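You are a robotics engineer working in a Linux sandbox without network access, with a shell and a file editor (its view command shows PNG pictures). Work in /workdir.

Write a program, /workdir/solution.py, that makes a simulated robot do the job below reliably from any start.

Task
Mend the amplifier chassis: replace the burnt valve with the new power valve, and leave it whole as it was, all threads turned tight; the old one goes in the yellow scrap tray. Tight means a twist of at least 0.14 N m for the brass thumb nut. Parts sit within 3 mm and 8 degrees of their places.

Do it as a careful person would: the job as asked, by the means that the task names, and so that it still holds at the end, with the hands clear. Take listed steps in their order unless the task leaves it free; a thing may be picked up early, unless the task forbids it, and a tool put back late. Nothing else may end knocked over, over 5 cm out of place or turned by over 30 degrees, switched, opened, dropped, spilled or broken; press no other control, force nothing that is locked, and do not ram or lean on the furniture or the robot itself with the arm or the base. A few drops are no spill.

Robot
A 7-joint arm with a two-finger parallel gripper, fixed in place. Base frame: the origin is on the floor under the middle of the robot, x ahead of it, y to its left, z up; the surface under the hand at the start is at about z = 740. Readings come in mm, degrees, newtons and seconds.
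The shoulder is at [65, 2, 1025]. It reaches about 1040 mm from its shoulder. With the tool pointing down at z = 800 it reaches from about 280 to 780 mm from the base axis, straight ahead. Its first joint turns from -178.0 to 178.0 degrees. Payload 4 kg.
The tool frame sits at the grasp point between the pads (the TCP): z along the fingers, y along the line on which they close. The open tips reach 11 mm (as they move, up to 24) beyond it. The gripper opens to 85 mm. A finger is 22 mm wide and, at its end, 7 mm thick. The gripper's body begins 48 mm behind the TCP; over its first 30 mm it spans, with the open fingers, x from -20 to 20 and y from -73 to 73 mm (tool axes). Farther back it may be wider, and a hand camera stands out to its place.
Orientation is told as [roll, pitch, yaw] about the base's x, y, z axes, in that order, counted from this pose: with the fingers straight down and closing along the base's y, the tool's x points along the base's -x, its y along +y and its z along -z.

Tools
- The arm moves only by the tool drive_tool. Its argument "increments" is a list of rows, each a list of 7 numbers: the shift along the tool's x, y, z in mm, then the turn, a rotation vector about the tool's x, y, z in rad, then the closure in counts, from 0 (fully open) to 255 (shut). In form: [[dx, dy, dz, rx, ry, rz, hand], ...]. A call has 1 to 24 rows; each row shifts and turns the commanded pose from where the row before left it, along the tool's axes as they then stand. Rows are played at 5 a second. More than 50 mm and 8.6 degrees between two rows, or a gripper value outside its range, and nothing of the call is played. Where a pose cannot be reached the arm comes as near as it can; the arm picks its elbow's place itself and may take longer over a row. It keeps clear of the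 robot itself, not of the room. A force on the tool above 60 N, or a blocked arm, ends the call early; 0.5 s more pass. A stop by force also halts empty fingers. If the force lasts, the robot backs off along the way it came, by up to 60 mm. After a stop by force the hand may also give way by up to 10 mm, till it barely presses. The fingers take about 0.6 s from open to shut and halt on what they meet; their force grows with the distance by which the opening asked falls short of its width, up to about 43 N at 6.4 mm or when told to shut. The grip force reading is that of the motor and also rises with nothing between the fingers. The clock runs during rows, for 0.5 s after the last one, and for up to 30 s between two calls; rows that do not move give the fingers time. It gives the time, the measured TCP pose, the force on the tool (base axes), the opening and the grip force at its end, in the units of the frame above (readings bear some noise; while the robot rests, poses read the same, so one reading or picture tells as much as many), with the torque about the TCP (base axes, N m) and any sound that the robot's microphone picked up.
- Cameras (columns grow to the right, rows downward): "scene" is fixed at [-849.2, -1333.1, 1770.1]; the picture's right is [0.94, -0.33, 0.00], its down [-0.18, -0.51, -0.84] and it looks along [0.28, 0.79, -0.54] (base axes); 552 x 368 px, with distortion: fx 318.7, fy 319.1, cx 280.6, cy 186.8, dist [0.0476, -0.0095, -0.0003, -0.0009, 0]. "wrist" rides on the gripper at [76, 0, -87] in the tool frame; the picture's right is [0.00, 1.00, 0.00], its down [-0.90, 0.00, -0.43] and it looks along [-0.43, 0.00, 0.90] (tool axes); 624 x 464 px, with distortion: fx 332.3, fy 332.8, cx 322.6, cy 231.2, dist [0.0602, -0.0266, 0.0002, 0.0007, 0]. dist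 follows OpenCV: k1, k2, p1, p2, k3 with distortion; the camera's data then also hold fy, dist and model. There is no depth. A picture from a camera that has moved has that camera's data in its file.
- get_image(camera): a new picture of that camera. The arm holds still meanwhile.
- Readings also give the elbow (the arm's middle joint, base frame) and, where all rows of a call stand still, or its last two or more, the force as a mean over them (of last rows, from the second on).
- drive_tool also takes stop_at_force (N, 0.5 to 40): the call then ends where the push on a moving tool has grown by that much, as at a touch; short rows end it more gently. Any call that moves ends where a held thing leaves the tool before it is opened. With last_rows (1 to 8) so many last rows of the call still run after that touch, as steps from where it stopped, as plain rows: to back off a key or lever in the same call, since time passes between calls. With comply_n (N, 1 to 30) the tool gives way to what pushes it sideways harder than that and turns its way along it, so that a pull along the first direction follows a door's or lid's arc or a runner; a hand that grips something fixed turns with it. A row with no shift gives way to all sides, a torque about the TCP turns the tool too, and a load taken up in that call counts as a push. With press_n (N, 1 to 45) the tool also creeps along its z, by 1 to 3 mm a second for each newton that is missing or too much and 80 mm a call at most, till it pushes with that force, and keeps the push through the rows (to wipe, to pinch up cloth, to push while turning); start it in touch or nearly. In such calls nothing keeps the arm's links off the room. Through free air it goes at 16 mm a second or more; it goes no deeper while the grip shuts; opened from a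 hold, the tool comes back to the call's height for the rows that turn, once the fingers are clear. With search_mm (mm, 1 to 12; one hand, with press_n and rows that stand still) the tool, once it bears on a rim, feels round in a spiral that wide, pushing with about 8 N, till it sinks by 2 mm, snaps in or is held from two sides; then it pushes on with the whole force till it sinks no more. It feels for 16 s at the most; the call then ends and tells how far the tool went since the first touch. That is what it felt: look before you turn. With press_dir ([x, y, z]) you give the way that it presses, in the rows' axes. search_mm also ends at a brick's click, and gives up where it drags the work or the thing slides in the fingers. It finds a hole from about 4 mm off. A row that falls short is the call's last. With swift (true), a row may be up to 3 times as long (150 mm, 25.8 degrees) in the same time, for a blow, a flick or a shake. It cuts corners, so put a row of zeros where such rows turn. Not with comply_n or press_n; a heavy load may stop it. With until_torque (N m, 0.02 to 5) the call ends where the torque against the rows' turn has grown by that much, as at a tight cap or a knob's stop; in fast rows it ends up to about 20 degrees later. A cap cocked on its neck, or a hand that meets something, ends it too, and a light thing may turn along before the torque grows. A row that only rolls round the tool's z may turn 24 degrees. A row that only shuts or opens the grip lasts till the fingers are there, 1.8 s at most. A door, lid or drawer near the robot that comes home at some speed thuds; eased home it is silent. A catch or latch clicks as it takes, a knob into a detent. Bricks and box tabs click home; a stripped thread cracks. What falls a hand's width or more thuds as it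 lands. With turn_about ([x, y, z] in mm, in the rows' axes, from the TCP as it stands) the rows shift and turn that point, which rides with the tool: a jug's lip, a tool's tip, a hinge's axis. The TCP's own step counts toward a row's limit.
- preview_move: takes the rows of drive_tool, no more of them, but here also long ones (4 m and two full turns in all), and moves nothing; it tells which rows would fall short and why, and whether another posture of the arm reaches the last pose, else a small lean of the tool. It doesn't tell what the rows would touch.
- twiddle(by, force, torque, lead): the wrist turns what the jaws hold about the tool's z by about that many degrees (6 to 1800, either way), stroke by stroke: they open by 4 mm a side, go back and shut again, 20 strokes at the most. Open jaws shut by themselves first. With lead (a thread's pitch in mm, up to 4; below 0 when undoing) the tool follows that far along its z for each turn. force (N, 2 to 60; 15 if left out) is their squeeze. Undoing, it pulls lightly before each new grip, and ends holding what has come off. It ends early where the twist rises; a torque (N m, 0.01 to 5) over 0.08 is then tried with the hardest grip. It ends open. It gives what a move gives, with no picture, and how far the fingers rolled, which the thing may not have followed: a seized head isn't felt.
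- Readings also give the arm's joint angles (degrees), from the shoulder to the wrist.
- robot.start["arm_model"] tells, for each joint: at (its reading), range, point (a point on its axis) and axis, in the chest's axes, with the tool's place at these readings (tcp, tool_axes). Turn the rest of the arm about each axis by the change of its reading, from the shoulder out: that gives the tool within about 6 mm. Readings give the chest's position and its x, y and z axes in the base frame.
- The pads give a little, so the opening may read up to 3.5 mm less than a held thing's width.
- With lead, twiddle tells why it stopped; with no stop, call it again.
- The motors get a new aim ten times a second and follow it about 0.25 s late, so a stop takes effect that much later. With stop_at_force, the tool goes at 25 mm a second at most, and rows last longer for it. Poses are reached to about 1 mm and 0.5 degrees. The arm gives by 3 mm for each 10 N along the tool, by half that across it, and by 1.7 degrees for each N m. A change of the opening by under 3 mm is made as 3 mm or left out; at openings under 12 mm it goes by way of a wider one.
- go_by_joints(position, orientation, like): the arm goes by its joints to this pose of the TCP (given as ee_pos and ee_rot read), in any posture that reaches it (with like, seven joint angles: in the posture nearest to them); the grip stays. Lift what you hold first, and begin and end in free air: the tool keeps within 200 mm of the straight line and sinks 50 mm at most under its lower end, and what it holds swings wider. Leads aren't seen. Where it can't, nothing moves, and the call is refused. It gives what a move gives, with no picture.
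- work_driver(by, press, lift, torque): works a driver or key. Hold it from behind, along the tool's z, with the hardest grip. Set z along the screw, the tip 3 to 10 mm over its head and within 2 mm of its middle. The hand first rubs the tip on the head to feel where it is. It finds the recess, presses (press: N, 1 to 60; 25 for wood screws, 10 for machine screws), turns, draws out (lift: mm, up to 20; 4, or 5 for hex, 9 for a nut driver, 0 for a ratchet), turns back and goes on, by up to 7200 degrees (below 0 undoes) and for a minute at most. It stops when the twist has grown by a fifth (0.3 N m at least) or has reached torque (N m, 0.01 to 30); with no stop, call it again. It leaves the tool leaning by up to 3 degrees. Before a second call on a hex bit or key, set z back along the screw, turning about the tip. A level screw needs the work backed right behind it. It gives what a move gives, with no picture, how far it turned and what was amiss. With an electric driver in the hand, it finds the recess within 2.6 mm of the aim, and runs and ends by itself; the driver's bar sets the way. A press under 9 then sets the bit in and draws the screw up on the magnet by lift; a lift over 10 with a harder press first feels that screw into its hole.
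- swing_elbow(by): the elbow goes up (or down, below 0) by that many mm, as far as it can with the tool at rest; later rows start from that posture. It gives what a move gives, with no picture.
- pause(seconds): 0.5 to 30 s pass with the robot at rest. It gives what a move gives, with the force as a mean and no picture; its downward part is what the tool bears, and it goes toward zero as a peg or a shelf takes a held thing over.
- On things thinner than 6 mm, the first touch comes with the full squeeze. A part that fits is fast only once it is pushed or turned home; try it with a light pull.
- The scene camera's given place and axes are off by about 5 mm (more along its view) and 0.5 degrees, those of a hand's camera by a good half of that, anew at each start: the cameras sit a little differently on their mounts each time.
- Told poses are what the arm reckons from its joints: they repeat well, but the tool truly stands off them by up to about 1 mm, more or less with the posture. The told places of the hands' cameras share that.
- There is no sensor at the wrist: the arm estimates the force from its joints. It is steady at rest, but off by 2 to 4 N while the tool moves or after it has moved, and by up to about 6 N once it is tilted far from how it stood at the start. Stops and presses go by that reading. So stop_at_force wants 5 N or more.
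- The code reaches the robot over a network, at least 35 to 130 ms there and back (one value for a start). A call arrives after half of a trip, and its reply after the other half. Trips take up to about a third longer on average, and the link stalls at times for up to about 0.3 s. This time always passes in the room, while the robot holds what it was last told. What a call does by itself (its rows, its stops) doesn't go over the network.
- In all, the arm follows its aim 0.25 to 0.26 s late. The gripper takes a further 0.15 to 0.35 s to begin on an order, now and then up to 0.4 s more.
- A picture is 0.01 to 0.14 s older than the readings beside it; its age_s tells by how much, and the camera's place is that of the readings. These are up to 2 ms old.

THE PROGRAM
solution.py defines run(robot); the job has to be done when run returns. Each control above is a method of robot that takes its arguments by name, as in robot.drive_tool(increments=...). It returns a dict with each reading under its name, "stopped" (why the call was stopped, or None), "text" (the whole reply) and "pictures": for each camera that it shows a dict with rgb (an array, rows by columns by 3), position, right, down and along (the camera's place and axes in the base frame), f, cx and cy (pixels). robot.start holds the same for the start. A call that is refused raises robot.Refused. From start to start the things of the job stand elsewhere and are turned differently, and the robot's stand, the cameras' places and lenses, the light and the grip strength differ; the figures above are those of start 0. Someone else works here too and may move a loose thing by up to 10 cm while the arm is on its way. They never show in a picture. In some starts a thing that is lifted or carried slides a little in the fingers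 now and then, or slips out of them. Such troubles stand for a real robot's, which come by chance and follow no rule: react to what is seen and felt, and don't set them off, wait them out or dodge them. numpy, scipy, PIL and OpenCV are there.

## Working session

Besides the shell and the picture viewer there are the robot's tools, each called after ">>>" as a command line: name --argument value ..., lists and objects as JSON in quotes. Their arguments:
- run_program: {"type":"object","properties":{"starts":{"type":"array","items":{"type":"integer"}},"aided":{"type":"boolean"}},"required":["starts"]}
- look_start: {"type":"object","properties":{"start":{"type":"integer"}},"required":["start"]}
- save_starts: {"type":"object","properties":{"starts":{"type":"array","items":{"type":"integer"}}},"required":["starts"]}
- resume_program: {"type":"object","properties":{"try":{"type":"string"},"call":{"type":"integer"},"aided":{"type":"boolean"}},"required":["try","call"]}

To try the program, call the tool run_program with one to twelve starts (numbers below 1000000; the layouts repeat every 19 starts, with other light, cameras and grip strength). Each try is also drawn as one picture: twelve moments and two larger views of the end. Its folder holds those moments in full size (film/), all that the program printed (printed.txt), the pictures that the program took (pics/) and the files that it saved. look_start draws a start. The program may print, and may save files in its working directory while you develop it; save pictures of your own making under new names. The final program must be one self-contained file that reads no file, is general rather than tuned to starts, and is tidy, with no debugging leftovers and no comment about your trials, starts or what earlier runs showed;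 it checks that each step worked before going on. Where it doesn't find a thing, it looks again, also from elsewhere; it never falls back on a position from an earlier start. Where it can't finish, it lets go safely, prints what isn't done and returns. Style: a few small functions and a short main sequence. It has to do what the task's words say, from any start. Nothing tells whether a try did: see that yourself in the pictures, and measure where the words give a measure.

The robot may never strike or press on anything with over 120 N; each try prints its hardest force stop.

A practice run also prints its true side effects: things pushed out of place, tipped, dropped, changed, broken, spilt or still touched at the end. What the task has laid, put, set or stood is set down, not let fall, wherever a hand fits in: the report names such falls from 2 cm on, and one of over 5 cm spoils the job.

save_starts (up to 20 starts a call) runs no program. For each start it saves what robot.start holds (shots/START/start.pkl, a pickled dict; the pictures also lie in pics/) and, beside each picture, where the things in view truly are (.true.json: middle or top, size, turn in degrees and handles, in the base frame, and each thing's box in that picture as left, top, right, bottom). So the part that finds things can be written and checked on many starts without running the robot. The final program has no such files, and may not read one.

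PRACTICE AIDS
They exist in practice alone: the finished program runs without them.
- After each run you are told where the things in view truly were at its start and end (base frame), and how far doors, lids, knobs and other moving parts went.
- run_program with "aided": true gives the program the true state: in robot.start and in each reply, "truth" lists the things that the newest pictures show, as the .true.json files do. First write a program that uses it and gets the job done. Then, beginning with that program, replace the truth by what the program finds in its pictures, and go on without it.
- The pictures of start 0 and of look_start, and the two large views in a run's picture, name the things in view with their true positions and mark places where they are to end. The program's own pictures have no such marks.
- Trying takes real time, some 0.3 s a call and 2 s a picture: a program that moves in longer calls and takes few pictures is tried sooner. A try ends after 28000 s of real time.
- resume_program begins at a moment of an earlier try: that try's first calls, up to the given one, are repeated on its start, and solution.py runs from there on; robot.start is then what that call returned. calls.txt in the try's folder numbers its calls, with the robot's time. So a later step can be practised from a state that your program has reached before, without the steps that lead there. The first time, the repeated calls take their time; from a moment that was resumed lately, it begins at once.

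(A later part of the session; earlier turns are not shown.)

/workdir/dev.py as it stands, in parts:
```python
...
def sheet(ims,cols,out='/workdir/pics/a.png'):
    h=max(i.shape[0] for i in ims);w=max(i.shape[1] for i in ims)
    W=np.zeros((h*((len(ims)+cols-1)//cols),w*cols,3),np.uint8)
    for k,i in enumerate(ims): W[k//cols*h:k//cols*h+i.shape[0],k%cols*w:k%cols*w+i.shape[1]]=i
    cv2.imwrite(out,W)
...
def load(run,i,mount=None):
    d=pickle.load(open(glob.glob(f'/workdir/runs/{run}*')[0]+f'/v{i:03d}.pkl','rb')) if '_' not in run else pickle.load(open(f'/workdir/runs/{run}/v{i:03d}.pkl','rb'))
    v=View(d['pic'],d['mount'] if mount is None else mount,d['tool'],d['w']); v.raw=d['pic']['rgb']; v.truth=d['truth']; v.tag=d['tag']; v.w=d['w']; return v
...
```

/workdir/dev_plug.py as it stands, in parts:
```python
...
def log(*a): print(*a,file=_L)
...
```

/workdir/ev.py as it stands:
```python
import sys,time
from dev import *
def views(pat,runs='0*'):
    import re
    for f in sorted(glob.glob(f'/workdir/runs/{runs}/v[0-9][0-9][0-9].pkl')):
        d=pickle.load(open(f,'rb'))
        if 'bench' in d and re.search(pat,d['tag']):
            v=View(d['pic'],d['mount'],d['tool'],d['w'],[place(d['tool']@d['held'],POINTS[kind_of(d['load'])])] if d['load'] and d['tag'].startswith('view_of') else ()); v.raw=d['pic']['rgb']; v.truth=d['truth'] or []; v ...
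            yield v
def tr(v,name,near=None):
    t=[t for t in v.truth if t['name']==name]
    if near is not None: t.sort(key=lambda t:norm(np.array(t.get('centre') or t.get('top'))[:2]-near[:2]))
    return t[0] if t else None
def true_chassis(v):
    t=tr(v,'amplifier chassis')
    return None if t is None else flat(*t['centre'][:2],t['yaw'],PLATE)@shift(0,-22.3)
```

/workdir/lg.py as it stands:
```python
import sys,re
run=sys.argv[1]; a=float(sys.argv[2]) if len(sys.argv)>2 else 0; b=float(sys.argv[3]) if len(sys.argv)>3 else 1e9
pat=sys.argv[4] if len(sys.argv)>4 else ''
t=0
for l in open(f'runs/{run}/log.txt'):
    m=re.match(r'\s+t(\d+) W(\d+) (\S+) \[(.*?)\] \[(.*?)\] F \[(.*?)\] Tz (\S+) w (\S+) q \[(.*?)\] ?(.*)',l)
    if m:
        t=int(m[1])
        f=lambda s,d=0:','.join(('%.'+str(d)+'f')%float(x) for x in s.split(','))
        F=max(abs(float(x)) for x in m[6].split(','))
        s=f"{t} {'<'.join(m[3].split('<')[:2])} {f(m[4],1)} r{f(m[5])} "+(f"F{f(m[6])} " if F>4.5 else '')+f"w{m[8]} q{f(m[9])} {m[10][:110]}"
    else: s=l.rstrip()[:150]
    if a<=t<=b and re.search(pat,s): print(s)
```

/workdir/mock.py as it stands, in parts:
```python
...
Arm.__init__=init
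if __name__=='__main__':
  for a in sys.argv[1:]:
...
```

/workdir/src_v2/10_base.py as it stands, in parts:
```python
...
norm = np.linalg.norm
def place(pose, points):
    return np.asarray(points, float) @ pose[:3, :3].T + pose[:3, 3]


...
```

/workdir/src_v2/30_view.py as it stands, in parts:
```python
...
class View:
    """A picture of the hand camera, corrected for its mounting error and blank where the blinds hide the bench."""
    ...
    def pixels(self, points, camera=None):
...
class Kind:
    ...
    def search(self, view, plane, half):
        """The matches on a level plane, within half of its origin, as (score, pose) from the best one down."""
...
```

>>> run_program --starts '[126,133,134,135,136,137,138,139,141,142,144,146]' --aided true

```text
start 126: the program ran to its end; ended at 544 s after 216 calls; force stops 0; side effects: va burnt on the floor; va valve1 broken; va burnt was dropped, not set down; picture: runs/021_start126/film.png
truly, at the start (base frame, mm): amplifier chassis middle [309.0, 468.0, 829.0], turned -54.0 degrees; red valve guard middle [290.0, 454.0, 885.0], turned -54.0 degrees; power valve middle [274.0, 477.0, 841.0], turned -54.0 degrees; power valve middle [585.0, 317.0, 765.0], turned -3.0 degrees; brass thumb nut middle [249.0, 511.0, 900.0], turned -54.0 degrees; brass thumb nut middle [332.0, 398.0, 900.0], turned -54.0 degrees; burnt valve middle [307.0, 432.0, 841.0], turned -54.0 degrees; yellow scrap tray inside top [446.0, 194.0, 754.0], turned -46.0 degrees
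truly, at the end (base frame, mm): amplifier chassis middle [309.0, 468.0, 829.0], turned -54.0 degrees; red valve guard middle [164.0, 434.0, 759.0], turned -37.0 degrees; power valve middle [274.0, 477.0, 841.0], turned -54.0 degrees; brass thumb nut middle [92.0, 534.0, 756.0], turned -179.0 degrees; brass thumb nut middle [355.0, 242.0, 760.0], turned 82.0 degrees; yellow scrap tray inside top [447.0, 193.0, 754.0], turned -45.0 degrees; amplifier board middle [347.0, 406.0, 753.0], turned -46.0 degrees; amplifier leaflet middle [531.0, 641.0, 873.0], turned -40.0 degrees; yellow scrap tray middle [447.0, 193.0, 762.0], turned -45.0 degrees
truly, parts that move: brown carton right bottom flap turns from 90 (shut) to 0 (open) degrees: 1 at the start, 1 to 1 on the way, 1 at the end

start 133: the program ran to its end; ended at 489 s after 198 calls; force stops 0; side effects: va burnt on the floor; va burnt was dropped, not set down; picture: runs/021_start133/film.png
truly, at the start (base frame, mm): amplifier chassis middle [426.0, -92.0, 829.0], turned -125.0 degrees; red valve guard middle [408.0, -80.0, 885.0], turned -125.0 degrees; power valve middle [424.0, -57.0, 841.0], turned -125.0 degrees; power valve middle [510.0, -415.0, 798.0], turned -90.0 degrees; brass thumb nut middle [447.0, -22.0, 900.0], turned -125.0 degrees; brass thumb nut middle [368.0, -137.0, 900.0], turned -125.0 degrees; burnt valve middle [392.0, -103.0, 841.0], turned -125.0 degrees; yellow scrap tray inside top [375.0, -432.0, 754.0], turned -90.0 degrees; amplifier board middle [450.0, -210.0, 753.0], turned -90.0 degrees
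truly, at the end (base frame, mm): amplifier chassis middle [426.0, -92.0, 829.0], turned -125.0 degrees; red valve guard middle [546.0, -251.0, 759.0], turned -90.0 degrees; power valve middle [424.0, -56.0, 841.0], turned -125.0 degrees; power valve middle [496.0, -181.0, 765.0], turned -18.0 degrees; brass thumb nut middle [440.0, -243.0, 756.0], turned -162.0 degrees; yellow scrap tray inside top [375.0, -432.0, 754.0], turned -90.0 degrees; amplifier board middle [450.0, -210.0, 753.0], turned -90.0 degrees; amplifier leaflet middle [714.0, -222.0, 873.0], turned -90.0 degrees; yellow scrap tray middle [375.0, -432.0, 762.0], turned -90.0 degrees
truly, parts that move: brown carton right bottom flap turns from 90 (shut) to 0 (open) degrees: 1 at the start, 1 to 1 on the way, 1 at the end; brown carton left bottom flap turns from 90 (shut) to 0 (open) degrees: -1.1 at the start, -1.1 to -1.1 on the way, -1.1 at the end; brown carton front bottom flap turns from 90 (shut) to 0 (open) degrees: 0.2 at the start, 0.2 to 0.2 on the way, 0.2 at the end

start 134: the program ran to its end; ended at 561 s after 226 calls; force stops 0; side effects: va valve1 is still touched; picture: runs/021_start134/film.png
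truly, at the start (base frame, mm): amplifier chassis middle [253.0, 487.0, 829.0], turned -16.0 degrees; red valve guard middle [247.0, 465.0, 885.0], turned -16.0 degrees; power valve middle [220.0, 473.0, 841.0], turned -16.0 degrees; power valve middle [460.0, 620.0, 765.0], turned 100.0 degrees; brass thumb nut middle [179.0, 484.0, 900.0], turned -16.0 degrees; brass thumb nut middle [314.0, 446.0, 900.0], turned -16.0 degrees; burnt valve middle [274.0, 458.0, 841.0], turned -16.0 degrees; yellow scrap tray inside top [482.0, 441.0, 754.0], turned 0.0 degrees; amplifier board middle [261.0, 517.0, 753.0], turned 0.0 degrees
truly, at the end (base frame, mm): amplifier chassis middle [254.0, 487.0, 829.0], turned -16.0 degrees; red valve guard middle [41.0, 527.0, 759.0], turned -90.0 degrees; power valve middle [221.0, 473.0, 841.0], turned -16.0 degrees; power valve middle [174.0, 569.0, 1055.0], turned -164.0 degrees; brass thumb nut middle [143.0, 692.0, 750.0], turned 102.0 degrees; brass thumb nut middle [52.0, 553.0, 774.0], turned -61.0 degrees; burnt valve middle [307.0, 473.0, 821.0], turned -106.0 degrees; yellow scrap tray inside top [483.0, 441.0, 754.0], turned 0.0 degrees; amplifier board middle [261.0, 517.0, 753.0], turned 0.0 degrees; amplifier leaflet middle [162.0, 829.0, 873.0], turned 5.0 degrees

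start 135: the program ran to its end; ended at 368 s after 134 calls; force stops 0; side effects: none; picture: runs/021_start135/film.png
truly, at the start (base frame, mm): amplifier chassis middle [313.0, -285.0, 829.0], turned -157.0 degrees; red valve guard middle [305.0, -264.0, 885.0], turned -157.0 degrees; power valve middle [330.0, -253.0, 841.0], turned -157.0 degrees; power valve middle [162.0, -557.0, 798.0], turned -133.0 degrees; brass thumb nut middle [369.0, -237.0, 900.0], turned -157.0 degrees; brass thumb nut middle [240.0, -291.0, 900.0], turned -157.0 degrees; burnt valve middle [279.0, -275.0, 841.0], turned -157.0 degrees; yellow scrap tray inside top [51.0, -478.0, 754.0], turned -133.0 degrees
truly, at the end (base frame, mm): amplifier chassis middle [313.0, -284.0, 829.0], turned -157.0 degrees; red valve guard middle [304.0, -263.0, 885.0], turned -158.0 degrees; power valve middle [330.0, -252.0, 841.0], turned -157.0 degrees; power valve middle [323.0, -131.0, 765.0], turned -43.0 degrees; brass thumb nut middle [345.0, -326.0, 868.0], turned -160.0 degrees; burnt valve middle [279.0, -274.0, 841.0], turned -157.0 degrees; yellow scrap tray inside top [51.0, -478.0, 754.0], turned -133.0 degrees; amplifier board middle [257.0, -366.0, 753.0], turned -133.0 degrees

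start 136: the program ran to its end; ended at 574 s after 234 calls; force stops 0; side effects: va burnt was dropped, not set down; picture: runs/021_start136/film.png
truly, at the start (base frame, mm): amplifier chassis middle [303.0, -509.0, 829.0], turned -139.0 degrees; red valve guard middle [288.0, -492.0, 885.0], turned -139.0 degrees; power valve middle [309.0, -474.0, 841.0], turned -139.0 degrees; power valve middle [189.0, -760.0, 765.0], turned 56.0 degrees; brass thumb nut middle [340.0, -446.0, 900.0], turned -139.0 degrees; brass thumb nut middle [235.0, -539.0, 900.0], turned -139.0 degrees; burnt valve middle [267.0, -511.0, 841.0], turned -139.0 degrees; yellow scrap tray inside top [66.0, -621.0, 754.0], turned -136.0 degrees
truly, at the end (base frame, mm): amplifier chassis middle [302.0, -510.0, 829.0], turned -139.0 degrees; red valve guard middle [441.0, -345.0, 759.0], turned 145.0 degrees; power valve middle [308.0, -474.0, 841.0], turned -139.0 degrees; power valve middle [168.0, -677.0, 812.0], turned 135.0 degrees; brass thumb nut middle [583.0, -256.0, 746.0], turned 109.0 degrees; brass thumb nut middle [319.0, -318.0, 756.0], turned 18.0 degrees; burnt valve middle [252.0, -549.0, 823.0], turned 143.0 degrees; yellow scrap tray inside top [66.0, -622.0, 754.0], turned -136.0 degrees; yellow scrap tray middle [66.0, -622.0, 762.0], turned -136.0 degrees; amplifier board middle [277.0, -520.0, 753.0], turned -136.0 degrees; amplifier leaflet middle [440.0, -743.0, 873.0], turned -136.0 degrees

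start 137: the program ran to its end; ended at 571 s after 232 calls; force stops 0; side effects: va burnt was dropped, not set down; picture: runs/021_start137/film.png
truly, at the start (base frame, mm): amplifier chassis middle [471.0, -506.0, 829.0], turned -178.0 degrees; red valve guard middle [470.0, -484.0, 885.0], turned -178.0 degrees; power valve middle [498.0, -482.0, 841.0], turned -178.0 degrees; power valve middle [223.0, -514.0, 798.0], turned -180.0 degrees; brass thumb nut middle [400.0, -486.0, 900.0], turned -178.0 degrees; burnt valve middle [442.0, -485.0, 841.0], turned -178.0 degrees; yellow scrap tray inside top [205.0, -379.0, 754.0], turned -180.0 degrees; yellow scrap tray middle [205.0, -379.0, 762.0], turned -180.0 degrees; amplifier board middle [427.0, -454.0, 753.0], turned -180.0 degrees
truly, at the end (base frame, mm): amplifier chassis middle [470.0, -506.0, 829.0], turned -178.0 degrees; red valve guard middle [408.0, -364.0, 759.0], turned 180.0 degrees; power valve middle [497.0, -482.0, 841.0], turned -178.0 degrees; power valve middle [463.0, -482.0, 854.0], turned 165.0 degrees; brass thumb nut middle [539.0, -416.0, 756.0], turned -115.0 degrees; brass thumb nut middle [396.0, -452.0, 812.0], turned -152.0 degrees; burnt valve middle [409.0, -410.0, 765.0], turned -162.0 degrees; yellow scrap tray inside top [205.0, -379.0, 754.0], turned -180.0 degrees; amplifier board middle [427.0, -454.0, 753.0], turned -180.0 degrees; amplifier leaflet middle [447.0, -726.0, 873.0], turned -179.0 degrees; yellow scrap tray middle [205.0, -379.0, 762.0], turned -180.0 degrees; blue guitar body middle [440.0, -582.0, 608.0], turned 180.0 degrees; guitar body board middle [440.0, -582.0, 578.0], turned -180.0 degrees
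truly, parts that move: brown carton left bottom flap turns from 90 (shut) to 0 (open) degrees: -1.1 at the start, -1.1 to -1.1 on the way, -1.1 at the end; brown carton right bottom flap turns from 90 (shut) to 0 (open) degrees: 1 at the start, 1 to 1 on the way, 1 at the end

start 138: the program ran to its end; ended at 615 s after 251 calls; force stops 0; side effects: va nut1 on the floor; va burnt was dropped, not set down; picture: runs/021_start138/film.png
truly, at the start (base frame, mm): amplifier chassis middle [580.0, -130.0, 829.0], turned -48.0 degrees; red valve guard middle [563.0, -145.0, 885.0], turned -48.0 degrees; power valve middle [544.0, -124.0, 841.0], turned -48.0 degrees; power valve middle [699.0, -377.0, 765.0], turned -26.0 degrees; brass thumb nut middle [610.0, -196.0, 900.0], turned -48.0 degrees; burnt valve middle [582.0, -165.0, 841.0], turned -48.0 degrees; yellow scrap tray inside top [513.0, -372.0, 754.0], turned -89.0 degrees
truly, at the end (base frame, mm): amplifier chassis middle [580.0, -129.0, 829.0], turned -48.0 degrees; red valve guard middle [565.0, 90.0, 759.0], turned -147.0 degrees; power valve middle [544.0, -124.0, 841.0], turned -48.0 degrees; power valve middle [495.0, -265.0, 765.0], turned 89.0 degrees; brass thumb nut middle [498.0, 17.0, 756.0], turned -48.0 degrees; burnt valve middle [742.0, -29.0, 762.0], turned 112.0 degrees; yellow scrap tray inside top [513.0, -371.0, 754.0], turned -89.0 degrees; yellow scrap tray middle [513.0, -371.0, 762.0], turned -89.0 degrees; amplifier board middle [585.0, -149.0, 753.0], turned -89.0 degrees
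truly, parts that move: brown carton right bottom flap turns from 90 (shut) to 0 (open) degrees: 1 at the start, 1 to 1 on the way, 1 at the end; brown carton front bottom flap turns from 90 (shut) to 0 (open) degrees: 0.2 at the start, 0.2 to 0.2 on the way, 0.2 at the end

start 139: the program ran to its end; ended at 602 s after 240 calls; force stops 0; side effects: va burnt broken; va burnt was dropped, not set down; picture: runs/021_start139/film.png
truly, at the start (base frame, mm): amplifier chassis middle [153.0, 527.0, 829.0], turned -43.0 degrees; red valve guard middle [138.0, 510.0, 885.0], turned -43.0 degrees; power valve middle [117.0, 529.0, 841.0], turned -43.0 degrees; power valve middle [437.0, 469.0, 765.0], turned 33.0 degrees; brass thumb nut middle [87.0, 558.0, 900.0], turned -43.0 degrees; brass thumb nut middle [189.0, 463.0, 900.0], turned -43.0 degrees; burnt valve middle [158.0, 491.0, 841.0], turned -43.0 degrees; yellow scrap tray inside top [339.0, 355.0, 754.0], turned 122.0 degrees
truly, at the end (base frame, mm): amplifier chassis middle [151.0, 524.0, 829.0], turned -44.0 degrees; red valve guard middle [221.0, 599.0, 773.0], turned -55.0 degrees; power valve middle [115.0, 527.0, 841.0], turned -44.0 degrees; power valve middle [274.0, 443.0, 777.0], turned 125.0 degrees; brass thumb nut middle [168.0, 542.0, 812.0], turned -102.0 degrees; brass thumb nut middle [289.0, 441.0, 759.0], turned -124.0 degrees; burnt valve middle [-9682.0, -2117.0, -60030.0], turned -47.0 degrees; yellow scrap tray inside top [339.0, 355.0, 754.0], turned 122.0 degrees; yellow scrap tray middle [339.0, 355.0, 762.0], turned 122.0 degrees; amplifier board middle [207.0, 548.0, 753.0], turned -48.0 degrees; amplifier leaflet middle [417.0, 749.0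, 873.0], turned -42.0 degrees

start 141: the program ran to its end; ended at 543 s after 200 calls; force stops 0; side effects: va burnt was dropped, not set down; picture: runs/021_start141/film.png
truly, at the start (base frame, mm): amplifier chassis middle [512.0, 375.0, 829.0], turned -14.0 degrees; red valve guard middle [506.0, 353.0, 885.0], turned -14.0 degrees; power valve middle [479.0, 360.0, 841.0], turned -14.0 degrees; power valve middle [809.0, 246.0, 765.0], turned 26.0 degrees; brass thumb nut middle [438.0, 370.0, 900.0], turned -14.0 degrees; brass thumb nut middle [574.0, 336.0, 900.0], turned -14.0 degrees; burnt valve middle [533.0, 347.0, 841.0], turned -14.0 degrees; yellow scrap tray inside top [675.0, 119.0, 754.0], turned -45.0 degrees
truly, at the end (base frame, mm): amplifier chassis middle [512.0, 375.0, 829.0], turned -14.0 degrees; red valve guard middle [584.0, 266.0, 816.0], turned -92.0 degrees; power valve middle [480.0, 360.0, 841.0], turned -14.0 degrees; power valve middle [331.0, 418.0, 765.0], turned -141.0 degrees; brass thumb nut middle [549.0, 391.0, 816.0], turned 33.0 degrees; burnt valve middle [505.0, 276.0, 783.0], turned -20.0 degrees; yellow scrap tray inside top [676.0, 119.0, 754.0], turned -45.0 degrees; amplifier board middle [572.0, 329.0, 753.0], turned -45.0 degrees
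truly, parts that move: brown carton right bottom flap turns from 90 (shut) to 0 (open) degrees: 1 at the start, 1 to 1 on the way, 1 at the end; brown carton left bottom flap turns from 90 (shut) to 0 (open) degrees: -1.1 at the start, -1.1 to -1.1 on the way, -1.1 at the end

start 142: the program ran to its end; ended at 537 s after 196 calls; force stops 0; side effects: none; picture: runs/021_start142/film.png
truly, at the start (base frame, mm): amplifier chassis middle [388.0, 383.0, 829.0], turned -28.0 degrees; red valve guard middle [378.0, 363.0, 885.0], turned -28.0 degrees; power valve middle [353.0, 376.0, 841.0], turned -28.0 degrees; power valve middle [725.0, 301.0, 765.0], turned -5.0 degrees; brass thumb nut middle [440.0, 331.0, 900.0], turned -28.0 degrees; burnt valve middle [402.0, 350.0, 841.0], turned -28.0 degrees; yellow scrap tray inside top [584.0, 168.0, 754.0], turned -42.0 degrees
truly, at the end (base frame, mm): amplifier chassis middle [389.0, 383.0, 829.0], turned -27.0 degrees; red valve guard middle [379.0, 363.0, 885.0], turned -28.0 degrees; power valve middle [353.0, 376.0, 841.0], turned -27.0 degrees; power valve middle [353.0, 569.0, 765.0], turned 78.0 degrees; brass thumb nut middle [768.0, 319.0, 749.0], turned -8.0 degrees; burnt valve middle [403.0, 350.0, 841.0], turned -27.0 degrees; yellow scrap tray inside top [585.0, 168.0, 754.0], turned -42.0 degrees; amplifier board middle [468.0, 371.0, 753.0], turned -42.0 degrees; amplifier leaflet middle [698.0, 542.0, 873.0], turned -45.0 degrees
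truly, parts that move: brown carton right bottom flap turns from 90 (shut) to 0 (open) degrees: 1 at the start, 1 to 1 on the way, 1 at the end; brown carton left bottom flap turns from 90 (shut) to 0 (open) degrees: -1.1 at the start, -1.1 to -1.1 on the way, -1.1 at the end

start 144: the program ran to its end; ended at 739 s after 316 calls; force stops 0; side effects: va nut0 on the floor; va burnt was dropped, not set down; picture: runs/021_start144/film.png
truly, at the start (base frame, mm): amplifier chassis middle [503.0, 378.0, 829.0], turned -28.0 degrees; red valve guard middle [493.0, 358.0, 885.0], turned -28.0 degrees; power valve middle [468.0, 371.0, 841.0], turned -28.0 degrees; power valve middle [771.0, 251.0, 765.0], turned -152.0 degrees; brass thumb nut middle [554.0, 325.0, 900.0], turned -28.0 degrees; burnt valve middle [517.0, 345.0, 841.0], turned -28.0 degrees; yellow scrap tray inside top [634.0, 95.0, 754.0], turned -46.0 degrees
truly, at the end (base frame, mm): amplifier chassis middle [504.0, 377.0, 829.0], turned -28.0 degrees; red valve guard middle [495.0, 216.0, 759.0], turned -46.0 degrees; power valve middle [468.0, 371.0, 841.0], turned -28.0 degrees; power valve middle [314.0, 376.0, 765.0], turned 43.0 degrees; brass thumb nut middle [548.0, 169.0, 774.0], turned 118.0 degrees; burnt valve middle [487.0, 331.0, 821.0], turned -25.0 degrees; yellow scrap tray inside top [634.0, 95.0, 754.0], turned -46.0 degrees; amplifier board middle [532.0, 306.0, 753.0], turned -46.0 degrees

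start 146: the program ran to its end; ended at 603 s after 234 calls; force stops 0; side effects: none; picture: runs/021_start146/film.png
truly, at the start (base frame, mm): amplifier chassis middle [384.0, -478.0, 829.0], turned -143.0 degrees; red valve guard middle [370.0, -460.0, 885.0], turned -143.0 degrees; power valve middle [392.0, -443.0, 841.0], turned -143.0 degrees; power valve middle [215.0, -837.0, 765.0], turned 81.0 degrees; brass thumb nut middle [426.0, -417.0, 900.0], turned -143.0 degrees; brass thumb nut middle [314.0, -502.0, 900.0], turned -143.0 degrees; burnt valve middle [348.0, -477.0, 841.0], turned -143.0 degrees; yellow scrap tray inside top [97.0, -705.0, 754.0], turned -133.0 degrees
truly, at the end (base frame, mm): amplifier chassis middle [384.0, -478.0, 829.0], turned -143.0 degrees; red valve guard middle [371.0, -460.0, 885.0], turned -143.0 degrees; power valve middle [272.0, -646.0, 765.0], turned 47.0 degrees; burnt valve middle [348.0, -477.0, 841.0], turned -143.0 degrees; yellow scrap tray inside top [97.0, -705.0, 754.0], turned -133.0 degrees; amplifier board middle [303.0, -594.0, 753.0], turned -133.0 degrees; yellow scrap tray middle [97.0, -705.0, 762.0], turned -133.0 degrees; amplifier leaflet middle [534.0, -764.0, 873.0], turned -136.0 degrees
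truly, parts that move: brown carton front bottom flap turns from 90 (shut) to 0 (open) degrees: 0.2 at the start, 0.2 to 0.2 on the way, 0.2 at the end
```

```bash
cd /workdir && for r in runs/021_*; do echo "== ${r#runs/021_start}"; grep -E "^DROP|^LANDED|^DRAG|^FAILED" $r/log.txt | sed -e 's/  */ /g; s/\. / /g; s/\.\]/]/g; s/^LANDED [a-z]* [a-z]* chassis/   ->/; s/^LANDED guard chassis/   ->/' | awk '/^DROP/{printf "%s",$0; next} {print}' | cut -c1-170; done
```

```text
== 126
DROP left nut from [-106 -42 140]   -> [-81 -12 95] board [-150 -10 150] tilt 0 z [893.0, 906.0] yaw 3.0 view 17
DROP right nut from [177 -59 -16]   -> [177 -59 -49] board [100 -90 6] tilt 0 z [750.0, 763.0] yaw -122.0 view 22
DROP right nut from [123 -29 141]   -> [210 -75 -45] board [ 131 -110 10] tilt 90 z [746.0, 775.0] yaw 83.0 view 27
DROP guard from [-71 -71 145]   -> [ -59 -115 -46] board [-141 -114 9] tilt 180 z [750.0, 767.0] yaw -37.0 view 31
DROP burnt valve from [238 -94 75]   -> [ 99 429 -790] board [ 87 405 -735] tilt 92 z [-2.0, 33.0] yaw 7.0 view 35
DROP new valve from [28 -0 35]   -> [ -2634 -9374 -60832] board [ -3903 -8957 -60777] tilt 151 z [-60075.0, -59980.0] yaw -173.0 view 44
== 133
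DROP left nut from [-26 67 127]   -> [-29 48 7] board [-128 10 62] tilt 0 z [806.0, 819.0] yaw -154.0 view 13
DROP right nut from [121 130 141]   -> [117 120 -49] board [ 33 -15 6] tilt 0 z [750.0, 763.0] yaw -162.0 view 18
FAILED nut ('right nut',) the right nut is out of reach
DROP guard from [ 63 209 -8]   -> [ 64 210 -46] board [42 89 9] tilt 0 z [750.0, 767.0] yaw -90.0 view 23
DRAG guard N 5 asked [-40 0 0] got [0 0 0] (-90.0, -90.0, 0)
FAILED guard () no place for the guard is in reach
DROP burnt valve from [283 42 162]   -> [ 23 545 -790] board [ 199 388 -735] tilt 92 z [-5.0, 35.0] yaw 58.0 view 31
DROP new valve from [ 84 173 155]   -> [ 34 131 -40] board [-28 42 15] tilt 92 z [746.0, 785.0] yaw -18.0 view 34
== 134
DROP left nut from [-165 -50 228]   -> [-163 190 -55] board [-120 175 0] tilt 90 z [736.0, 765.0] yaw 102.0 view 15
DROP right nut from [-57 16 140]   -> [-28 13 95] board [-37 -31 150] tilt 0 z [893.0, 906.0] yaw 15.0 view 20
DROP guard from [-216 4 23]   -> [-217 5 -46] board [-221 11 9] tilt 0 z [750.0, 767.0] yaw -90.0 view 24
DRAG guard N 5 asked [40 0 0] got [0 0 0] (-90.0, -90.0, 0)
FAILED guard () no place for the guard is in reach
DROP burnt valve from [29 -0 86]   -> [54 23 16] board [ 45 -44 71] tilt 92 z [799.0, 843.0] yaw -106.0 view 32
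FAILED new () no place for the new valve is in reach
== 135
DROP left nut from [-12 74 129]   -> [-12 74 63] board [-93 41 118] tilt 0 z [862.0, 875.0] yaw -160.0 view 13
DROP right nut from [ 87 46 146]LANDED right nut not seen
DROP guard from [ -0 -1 146]   -> [ 1 -0 80] board [-111 -32 135] tilt 0 z [876.0, 893.0] yaw -158.0 view 21
FAILED burnt () the burnt valve is out of reach
FAILED new () no place for the new valve is in reach
== 136
FAILED nut ('left nut',) the left nut slipped out of the fingers
DROP right nut from [-164 -88 50]   -> [-165 -89 -49] board [-201 -91 6] tilt 0 z [750.0, 763.0] yaw -133.0 view 17
FAILED nut ('right nut',) the right nut slipped out of the fingers
DROP guard from [-149 29 145]   -> [-214 -9 -46] board [-245 -9 9] tilt 180 z [750.0, 767.0] yaw 145.0 view 23
DROP burnt valve from [ 31 -2 149]   -> [64 20 18] board [34 5 73] tilt 95 z [797.0, 849.0] yaw 143.0 view 27
DROP new valve from [211 57 111]   -> [211 59 7] board [183 36 62] tilt 0 z [767.0, 857.0] yaw 135.0 view 40
== 137
DROP left nut from [ -4 -120 19]   -> [ -5 -119 -49] board [-40 -89 6] tilt 0 z [750.0, 763.0] yaw -17.0 view 13
DROP left nut from [-33 -83 146]   -> [-73 -66 -49] board [-110 -40 6] tilt 0 z [750.0, 763.0] yaw -115.0 view 18
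FAILED nut ('left nut',) the left nut is out of reach
DROP right nut from [ 75 -123 142]   -> [ 76 -124 -49] board [ 41 -91 6] tilt 0 z [750.0, 763.0] yaw -155.0 view 24
DROP right nut from [ 72 -31 141]   -> [ 72 -35 7] board [32 -2 62] tilt 0 z [806.0, 819.0] yaw -152.0 view 29
DROP guard from [ 56 -122 -8]   -> [ 56 -123 -46] board [ 21 -91 9] tilt 0 z [750.0, 767.0] yaw 180.0 view 33
FAILED guard () the arm fell short of its pose
DROP burnt valve from [ 25 5 237]   -> [ 57 -76 -40] board [ 20 -44 15] tilt 92 z [748.0, 782.0] yaw -162.0 view 38
DROP new valve from [ 28 -1 142]   -> [ 6 -2 49] board [-35 28 104] tilt 16 z [805.0, 903.0] yaw 165.0 view 43
== 138
DROP left nut from [-169 64 141]   -> [-161 62 -49] board [-163 -83 6] tilt 0 z [750.0, 763.0] yaw -49.0 view 17
FAILED nut ('left nut',) the left nut is out of reach
DROP right nut from [ 20 40 139]   -> [60 4 98] board [ 40 21 153] tilt 37 z [889.0, 916.0] yaw 7.0 view 23
DROP guard from [-121 154 144]   -> [-170 160 -46] board [-235 -17 9] tilt 180 z [750.0, 767.0] yaw -147.0 view 27
DROP burnt valve from [ 25 138 145]   -> [ 37 210 -43] board [-115 159 12] tilt 105 z [734.0, 791.0] yaw 112.0 view 31
FAILED new () no place for the new valve is in reach
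== 139
DROP left nut from [ -2 1 233]   -> [-0 47 7] board [-21 -30 62] tilt 180 z [806.0, 819.0] yaw -101.0 view 15
DROP right nut from [113 -8 219]   -> [158 53 -46] board [136 -10 9] tilt 47 z [744.0, 774.0] yaw -124.0 view 20
DROP guard from [ 93 179 -8]   -> [ 94 178 -46] board [ 61 108 9] tilt 0 z [750.0, 767.0] yaw -49.0 view 24
DRAG guard N 10 asked [-30 -26 0] got [-107 23 14] (-49.0, -55.0, 90)
FAILED guard () the guard was not found
DROP burnt valve from [ 28 -6 142]   -> [ -5374 -8628 -60835] board [ -4644 -9128 -60780] tilt 168 z [-60078.0, -59983.0] yaw -47.0 view 35
DROP new valve from [166 101 139]   -> [145 44 -28] board [124 -21 27] tilt 114 z [741.0, 814.0] yaw 125.0 view 44
== 141
FAILED nut ('left nut',) the left nut slipped out of the fingers
DROP right nut from [ 78 -116 20]   -> [ 77 -116 -49] board [ 59 -90 6] tilt 0 z [750.0, 763.0] yaw -12.0 view 17
DROP right nut from [ 70 0 141]   -> [31 46 11] board [-64 25 66] tilt 90 z [802.0, 831.0] yaw 33.0 view 22
DROP guard from [ 91 -63 144]   -> [ 97 -66 11] board [ 51 -38 66] tilt 85 z [749.0, 884.0] yaw -93.0 view 26
DROP burnt valve from [ 21 -15 120]   -> [ 16 -76 -21] board [-14 -88 34] tilt 128 z [738.0, 829.0] yaw -20.0 view 30
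FAILED new () the new valve is not where it should be
== 142
DROP left nut from [-63 13 205]   -> [-43 48 10] board [-117 -30 65] tilt 47 z [800.0, 830.0] yaw 131.0 view 15
DROP right nut from [ 79 11 198]   -> [365 141 -56] board [257 157 -1] tilt 47 z [734.0, 764.0] yaw -8.0 view 20
DROP guard from [ -1 1 145]   -> [ 0 -0 80] board [-64 -67 135] tilt 0 z [876.0, 893.0] yaw -28.0 view 24
FAILED burnt () the burnt valve is out of reach
FAILED new () no place for the new valve is in reach
== 144
DROP left nut from [ 32 -87 131]   -> [ 31 -87 -49] board [ -7 -66 6] tilt 0 z [750.0, 763.0] yaw -83.0 view 15
DROP left nut from [-12 -44 141]LANDED left nut not seen
DROP right nut from [ 139 -104 -12]   -> [ 137 -103 -49] board [ 98 -49 6] tilt 0 z [750.0, 763.0] yaw 97.0 view 24
DROP right nut from [ 70 0 133]   -> [ 68 1 101] board [ 2 29 156] tilt 0 z [899.0, 912.0] yaw 131.0 view 29
DROP guard from [ 69 -125 -8]   -> [ 69 -123 -46] board [ 40 -88 9] tilt 0 z [750.0, 767.0] yaw -46.0 view 33
DRAG none
FAILED guard () no place for the guard is in reach
DROP burnt valve from [-16 57 120]   -> [ 6 -26 16] board [-49 -15 71] tilt 95 z [795.0, 846.0] yaw -25.0 view 40
FAILED new () no place for the new valve is in reach
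== 146
DROP left nut from [-68 13 228]   -> [-66 15 95] board [-206 -18 150] tilt 0 z [893.0, 906.0] yaw -112.0 view 15
DROP right nut from [209 -10 19]   -> [196 -16 -45] board [ 46 -94 10] tilt 90 z [746.0, 775.0] yaw 151.0 view 20
DROP guard from [ -0 1 146]   -> [ 1 -0 80] board [-144 -45 135] tilt 0 z [876.0, 893.0] yaw -143.0 view 24
FAILED burnt () the burnt valve is out of reach
FAILED new () no place for the new valve is in reach
```

```bash
cd /workdir && for r in 020_start116 020_start124 020_start125 020_start128 021_start136 021_start141; do echo "== $r"; python3 lg.py $r | grep -B5 -A1 "left the tool" | cut -c1-150; done; python3 lg.py 021_start136 | grep -n "nut" | head -20 | cut -c1-100
```

```text
== 020_start116
243 spin<remove_nut 240.5,-292.4,923.7 r-0,-0,1 w33.6 q-6,24,70,117,-27,57,-88 
251 spin<remove_nut 239.6,-292.5,923.8 r-0,-0,1 w34.3 q-6,24,70,117,-27,56,-88 
259 spin<remove_nut 240.1,-292.3,925.2 r-0,-0,1 w34.1 q-6,24,70,117,-27,57,-88 
286 twiddle< 239.4,-291.3,930.8 r0,0,-78 w21.6 q-55,13,3,115,-1,51,161 fingers rolled: -460.0 | strokes: 3 | stopped: it has come off its thread and i
288 move<lift 239.1,-290.9,956.2 r0,0,-78 w21.6 q-55,10,3,112,-1,56,161 
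301 move<travel 120.7,-375.0,959.4 r-0,0,-133 w0.0 q-66,15,18,106,-5,59,134 heard: thud | stopped in row 7: the held thing left the tool; the commande
303 move<travel 271.8,-297.7,1029.5 r0,17,-135 w0.0 q-58,13,12,97,-18,78,120 
== 020_start124
764 by_joints<settle 399.1,311.5,813.5 r-0,0,-135 w59.1 q28,39,-21,101,19,42,-14 
767 move<reach_for 399.1,311.3,775.0 r-0,0,-135 w59.1 q29,43,-18,102,21,37,-15 
769 grip<take 399.1,311.0,775.1 r-0,0,-135 w46.0 q30,43,-18,102,21,37,-16 
771 move<lift 399.3,311.5,800.4 r-0,0,-135 w46.0 q29,40,-20,101,19,40,-14 
772 move<go_up 399.5,311.8,959.0 r-0,0,-135 w46.0 q25,27,-25,90,12,65,-8 
774 move<travel 459.2,248.3,958.4 r-0,0,-150 w35.6 q18,27,-20,88,9,65,-10 heard: thud | stopped in row 3: the held thing left the tool; the commanded 
775 by_joints<swing 549.7,150.7,957.8 r0,-0,-173 w0.0 q16,31,0,80,0,68,-10 
== 020_start125
734 move<settle 323.5,472.3,813.4 r-0,-0,-135 w58.3 q53,46,-12,83,11,51,-24 
735 by_joints<settle 323.5,472.2,813.3 r-0,-0,-135 w58.3 q53,46,-12,83,11,51,-24 
737 move<reach_for 324.0,472.0,775.2 r-0,-0,-135 w58.3 q53,49,-11,85,11,46,-24 
739 grip<take 323.8,471.8,775.4 r-0,-0,-135 w46.1 q53,49,-11,85,11,46,-24 
741 move<lift 323.7,472.0,800.9 r-0,-0,-135 w46.1 q53,47,-12,84,11,49,-24 
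743 move<go_up 323.5,471.4,935.5 r-0,-0,-135 w24.1 q52,37,-14,75,8,68,-21 stopped in row 5: the held thing left the tool; the commanded pose is now th
744 by_joints< 329.9,477.7,1067.5 r-2,14,-135 w0.0 q52,23,-14,74,9,68,-21 
== 020_start128
200 move<travel 559.3,-405.4,875.1 r0,-14,-81 w25.2 q-34,46,0,69,11,55,127 
  [look 28] check_load<stand_in_block<ready_spare
202 move<settle 559.7,-400.1,869.5 r0,-16,-81 F-3,-3,17 w25.2 q-32,46,1,72,13,51,125 
203 by_joints<settle 559.8,-400.0,869.4 r0,-16,-81 F-2,-2,17 w25.2 q-32,46,1,72,13,51,125 
204 move<touch_down 559.9,-398.3,871.2 r0,-15,-81 w25.2 q-33,46,0,71,13,53,125 stopped in row 5: the force on the tool changed by as much as was asked
213 press<lower 562.7,-394.1,878.9 r0,-15,-81 w0.0 q-32,45,0,71,13,53,124 the tool went since the first touch: [2.5, 4.1, 8.0] | stopped in row 8: the
215 move<travel 463.8,-232.4,1028.4 r0,17,-120 w0.0 q-44,24,-4,81,-15,77,103 
== 021_start136
   SPIN torque [0.18, -0.17, -0.08] [2.2, 4.4, -1.6] 21.6 32.1 [0.3, 0.3, -118.4]
145 nut<guarded 339.2,-446.7,924.5 r-0,0,2 w33.6 q-20,59,85,81,-58,90,-77 
  [look 13] nut<guarded
NUT after spins {'name': 'brass thumb nut', 'centre': [340.0, -446.0, 905.0], 'size': [22.0, 22.0, 13.0], 'yaw': -20.0, 'tilt': 0, 'foot_top_z': [899.
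159 twiddle< 339.5,-445.7,931.7 r0,0,-48 w20.4 q-77,39,-35,78,22,68,172 fingers rolled: -310.0 | strokes: 2 | stopped: it has come off its thread and 
160 move<lift 339.7,-445.8,943.8 r0,-0,-48 w0.0 q-80,40,-40,77,25,71,170 stopped in row 4: the held thing left the tool; the commanded pose is now the
FAILED nut ('left nut',) the left nut slipped out of the fingers
--
307 move<settle 351.3,-317.2,814.3 r0,0,-122 w34.0 q-46,34,1,108,-1,37,106 
308 by_joints<settle 351.2,-317.1,814.7 r0,0,-122 w34.0 q-46,34,1,108,-1,37,106 
310 move<reach_for 351.1,-316.9,776.0 r0,0,-122 w34.0 q-47,38,0,109,-1,31,106 
312 grip<take 351.2,-317.0,776.0 r0,0,-122 w21.6 q-47,38,0,109,-1,31,106 
314 move<lift 351.2,-317.1,801.9 r0,0,-122 w21.6 q-47,35,0,108,0,35,105 
315 move<go_up 350.9,-316.5,920.7 r0,0,-123 w0.0 q-47,23,0,101,0,54,105 stopped in row 4: the held thing left the tool; the commanded pose is now the 
FAILED nut ('right nut',) the right nut slipped out of the fingers
== 021_start141
157 nut<guarded 439.6,370.9,924.7 r-0,0,104 w33.6 q81,59,85,81,-58,90,-77 
  [look 13] nut<guarded
NUT after spins {'name': 'brass thumb nut', 'centre': [439.0, 370.0, 905.0], 'size': [22.0, 22.0, 13.0], 'yaw': 81.0, 'tilt': 0, 'foot_top_z': [899.0,
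170 twiddle< 438.0,370.6,931.5 r-0,-0,54 w20.4 q25,39,-34,78,22,68,172 fingers rolled: -310.0 | strokes: 2 | stopped: it has come off its thread and i
172 move<lift 438.1,370.1,956.6 r-0,-0,54 w20.4 q23,39,-39,75,24,73,171 
184 by_joints<swing 514.7,277.2,949.6 r-1,1,11 w0.0 q22,36,-16,73,10,72,151 heard: thud | stopped: the held thing left the tool; the commanded pose is
FAILED nut ('left nut',) the left nut slipped out of the fingers
29:  [look 12] reach_for<nut<guarded
34:79 nut<guarded 339.8,-446.9,919.8 r-0,-0,2 w34.4 q-20,59,86,82,-59,90,-76 
36:89 nut<guarded 339.2,-446.7,920.5 r0,0,2 w34.4 q-20,59,85,82,-59,90,-76 
38:99 nut<guarded 339.0,-447.4,921.2 r0,0,2 w34.4 q-20,59,85,82,-59,90,-76 
40:108 nut<guarded 339.1,-446.8,922.5 r-0,0,2 w34.4 q-20,59,86,82,-59,90,-76 
42:117 nut<guarded 339.1,-446.7,922.4 r0,0,2 w34.4 q-20,59,86,82,-59,90,-76 
44:127 nut<guarded 339.5,-447.4,923.5 r0,0,2 w34.4 q-20,59,85,81,-58,90,-76 
46:136 nut<guarded 339.5,-447.7,924.1 r-0,0,2 w34.4 q-20,59,85,81,-58,90,-76 
48:145 nut<guarded 339.2,-446.7,924.5 r-0,0,2 w33.6 q-20,59,85,81,-58,90,-77 
49:  [look 13] nut<guarded
50:NUT after spins {'name': 'brass thumb nut', 'centre': [340.0, -446.0, 905.0], 'size': [22.0, 22.0
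53:FAILED nut ('left nut',) the left nut slipped out of the fingers
57:  [look 14] reach_for<nut<guarded
62:191 nut<guarded 234.3,-539.2,919.5 r-0,0,-12 w34.4 q-40,57,75,72,-54,87,-84 
64:201 nut<guarded 234.8,-538.9,920.1 r-0,0,-12 w34.4 q-40,55,72,72,-52,85,-85 
66:210 nut<guarded 234.4,-538.2,921.5 r0,0,-12 w34.4 q-41,53,67,72,-48,83,-87 
68:219 nut<guarded 234.2,-539.6,922.3 r0,-0,-12 w34.4 q-41,55,71,72,-51,85,-86 
70:228 nut<guarded 235.4,-539.1,922.4 r-0,0,-12 w34.4 q-41,53,68,72,-48,83,-87 
72:237 nut<guarded 234.3,-539.1,923.8 r-0,-0,-12 w34.4 q-41,54,71,72,-51,85,-86 
74:246 nut<guarded 233.7,-539.2,924.6 r-0,0,-12 w34.0 q-41,53,68,72,-48,83,-87 
```

```bash
cd /workdir && grep -E "SPIN|NUT after|twiddle" runs/021_start126/log.txt | sed -e 's/ q \[[^]]*\]//' | cut -c1-200 | head -24; grep -h "NUT after" runs/021*/log.txt | sed -e "s/.*foot_top_z': //" | sort | uniq -c; grep -h "twiddle" runs/021*/log.txt | sed -e 's/.*fingers rolled/rolled/' | cut -c1-90
```

```text
   SPIN torque [-0.21, -0.11, -0.11] [-3.3, -0.8, 2.3] 22.1 35.8 [0.0, 0.1, 8.8]
   SPIN torque [0.11, -0.12, -0.07] [-2.5, -8.7, -0.6] 21.2 35.8 [0.2, -0.2, 9.0]
   SPIN torque [0.18, 0.21, 0.07] [-1.5, -9.4, -0.8] 20.5 35.1 [0.2, -0.1, 8.8]
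   SPIN torque [0.07, 0.27, -0.09] [-4.9, -5.1, -0.4] 21.6 35.9 [0.1, 0.1, 8.8]
   SPIN torque [-0.39, 0.33, -0.08] [-0.3, -2.7, -1.0] 21.6 35.6 [0.3, -0.1, 9.0]
   SPIN torque [-0.01, 0.01, -0.09] [-2.4, -5.8, -0.6] 20.5 36.0 [0.3, 0.0, 8.8]
   SPIN torque [0.14, 0.23, -0.01] [-6.3, -5.4, -1.3] 20.5 35.2 [0.4, 0.2, 9.0]
   SPIN torque [0.05, 0.34, -0.12] [-2.9, -5.3, -0.5] 21.6 35.7 [0.2, 0.2, 9.0]
NUT after spins {'name': 'brass thumb nut', 'centre': [249.0, 511.0, 905.0], 'size': [22.0, 22.0, 13.0], 'yaw': 48.0, 'tilt': 0, 'foot_top_z': [899.0, 912.0]}
    t175 W177 twiddle<<genexpr><nut [249.2, 510.3, 931.2] [0.4, 0.0, 79.4] F [0.3, -0.9, -1.4] Tz -0.29 w 20.5 fingers rolled: -330.0 | strokes: 2 | stopped: it has come off its thread and is still he
   SPIN torque [-0.1, 0.35, -0.12] [-1.8, -3.7, 1.9] 21.6 36.2 [0.0, 0.2, -5.0]
   SPIN torque [-0.29, 0.14, -0.06] [-2.1, -5.4, -1.8] 20.5 35.9 [0.2, -0.3, -5.1]
   SPIN torque [0.03, 0.27, -0.02] [-7.9, -4.4, -0.8] 20.5 35.8 [0.2, 0.1, -4.9]
   SPIN torque [0.24, 0.07, -0.03] [-5.8, -5.0, 0.2] 21.2 36.0 [0.4, 0.0, -5.0]
   SPIN torque [-0.41, 0.13, -0.06] [-4.1, -1.3, -1.7] 22.1 35.9 [0.3, 0.2, -4.9]
   SPIN torque [-0.07, 0.24, -0.08] [-6.8, -3.2, 1.1] 20.5 35.7 [0.3, 0.2, -5.0]
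   SPIN torque [0.0, 0.34, 0.01] [-5.3, -2.6, -1.2] 20.5 36.0 [0.1, 0.2, -4.9]
   SPIN torque [-0.02, 0.13, -0.02] [-1.8, -2.6, -0.7] 20.5 36.3 [0.3, 0.1, -4.9]
NUT after spins {'name': 'brass thumb nut', 'centre': [332.0, 398.0, 905.0], 'size': [22.0, 22.0, 13.0], 'yaw': 19.0, 'tilt': 0, 'foot_top_z': [899.0, 912.0]}
    t302 W333 twiddle<<genexpr><nut [332.0, 397.8, 930.5] [0.1, 0.2, 65.6] F [1.2, -1.2, -0.3] Tz -0.02 w 21.6 fingers rolled: -310.0 | strokes: 2 | stopped: it has come off its thread and is still he
      1 [898.0, 911.0]}
     23 [899.0, 912.0]}
rolled: -330.0 | strokes: 2 | stopped: it has come off its thread and is still held
rolled: -310.0 | strokes: 2 | stopped: it has come off its thread and is still held
rolled: -310.0 | strokes: 2 | stopped: it has come off its thread and is still held
rolled: -280.0 | strokes: 2 | stopped: it has come off its thread and is still held
rolled: -330.0 | strokes: 2 | stopped: it has come off its thread and is still held
rolled: -310.0 | strokes: 2 | stopped: it has come off its thread and is still held
rolled: -310.0 | strokes: 2 | stopped: it has come off its thread and is still held
rolled: -280.0 | strokes: 2 | stopped: it has come off its thread and is still held
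rolled: -310.0 | strokes: 2 | stopped: it has come off its thread and is still held
rolled: -310.0 | strokes: 2 | stopped: it has come off its thread and is still held
rolled: -460.0 | strokes: 3 | stopped: it has come off its thread and is still held
rolled: -300.0 | strokes: 2 | stopped: it has come off its thread and is still held
rolled: -310.0 | strokes: 2 | stopped: it has come off its thread and is still held
rolled: -300.0 | strokes: 2 | stopped: it has come off its thread and is still held
rolled: -330.0 | strokes: 2 | stopped: it has come off its thread and is still held
rolled: -330.0 | strokes: 2 | stopped: it has come off its thread and is still held
rolled: -310.0 | strokes: 2 | stopped: it has come off its thread and is still held
rolled: -280.0 | strokes: 2 | stopped: it has come off its thread and is still held
rolled: -490.0 | strokes: 3 | stopped: it has come off its thread and is still held
rolled: -310.0 | strokes: 2 | stopped: it has come off its thread and is still held
rolled: -310.0 | strokes: 2 | stopped: it has come off its thread and is still held
rolled: -480.0 | strokes: 3 | stopped: it has come off its thread and is still held
rolled: -310.0 | strokes: 2 | stopped: it has come off its thread and is still held
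rolled: -310.0 | strokes: 2 | stopped: it has come off its thread and is still held
```

```bash
cd /workdir && cat > landed.py <<'E'
from ev import *
import re
def landed(runs='021*'):
    for f in sorted(glob.glob(f'/workdir/runs/{runs}/log.txt')):
        run=f.split('/')[-2]
        for l in open(f):
            m=re.match(r'LANDED (.*?) chassis \[(.*?)\] board \[(.*?)\] tilt (\S+) z (\[.*?\]) yaw (\S+) view (\d+)',l)
            if m:
                i=int(m[7]); vs=[]
                for k in (i-1,i,i+1):
                    try: d=pickle.load(open(f'/workdir/runs/{run}/v{k:03d}.pkl','rb'))
                    except: continue
                    if 'record' in d['tag']:
                        v=View(d['pic'],d['mount'],d['tool'],d['w']); v.raw=d['pic']['rgb']; v.truth=d['truth']; v.d=d; v.id=f'{run[9:]}:{k}'; vs.append(v)
                c=place(vs[0].d['bench']['chassis'],np.array(m[2].split(),float))
                yield m[1],c,float(m[4]),float(m[6]),vs
if __name__=='__main__':
    ims=[]
    for name,c,tilt,yaw,vs in landed():
        if re.search(sys.argv[1],name) and eval(sys.argv[2]) and c[2]>700 and len(vs)==3:
            r=float(sys.argv[3])
            for v in vs[1:]:
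                p=v.pixels(c); k=r*332/norm(v.camera[:3,3]-c)
                M=np.array([[125/k,0,125-p[0]*125/k],[0,125/k,125-p[1]*125/k]])
                im=cv2.warpAffine(np.uint8(v.raw)[...,::-1],M,(250,250),flags=cv2.INTER_CUBIC); cv2.putText(im,f'{v.id} t{tilt:.0f}',(3,15),0,.5,(0,255,255),1); ims.append(im)
    sheet(ims,6)
E
python3 landed.py nut 'tilt>5 or c[2]>770' 45
```

```text
(no output)
```

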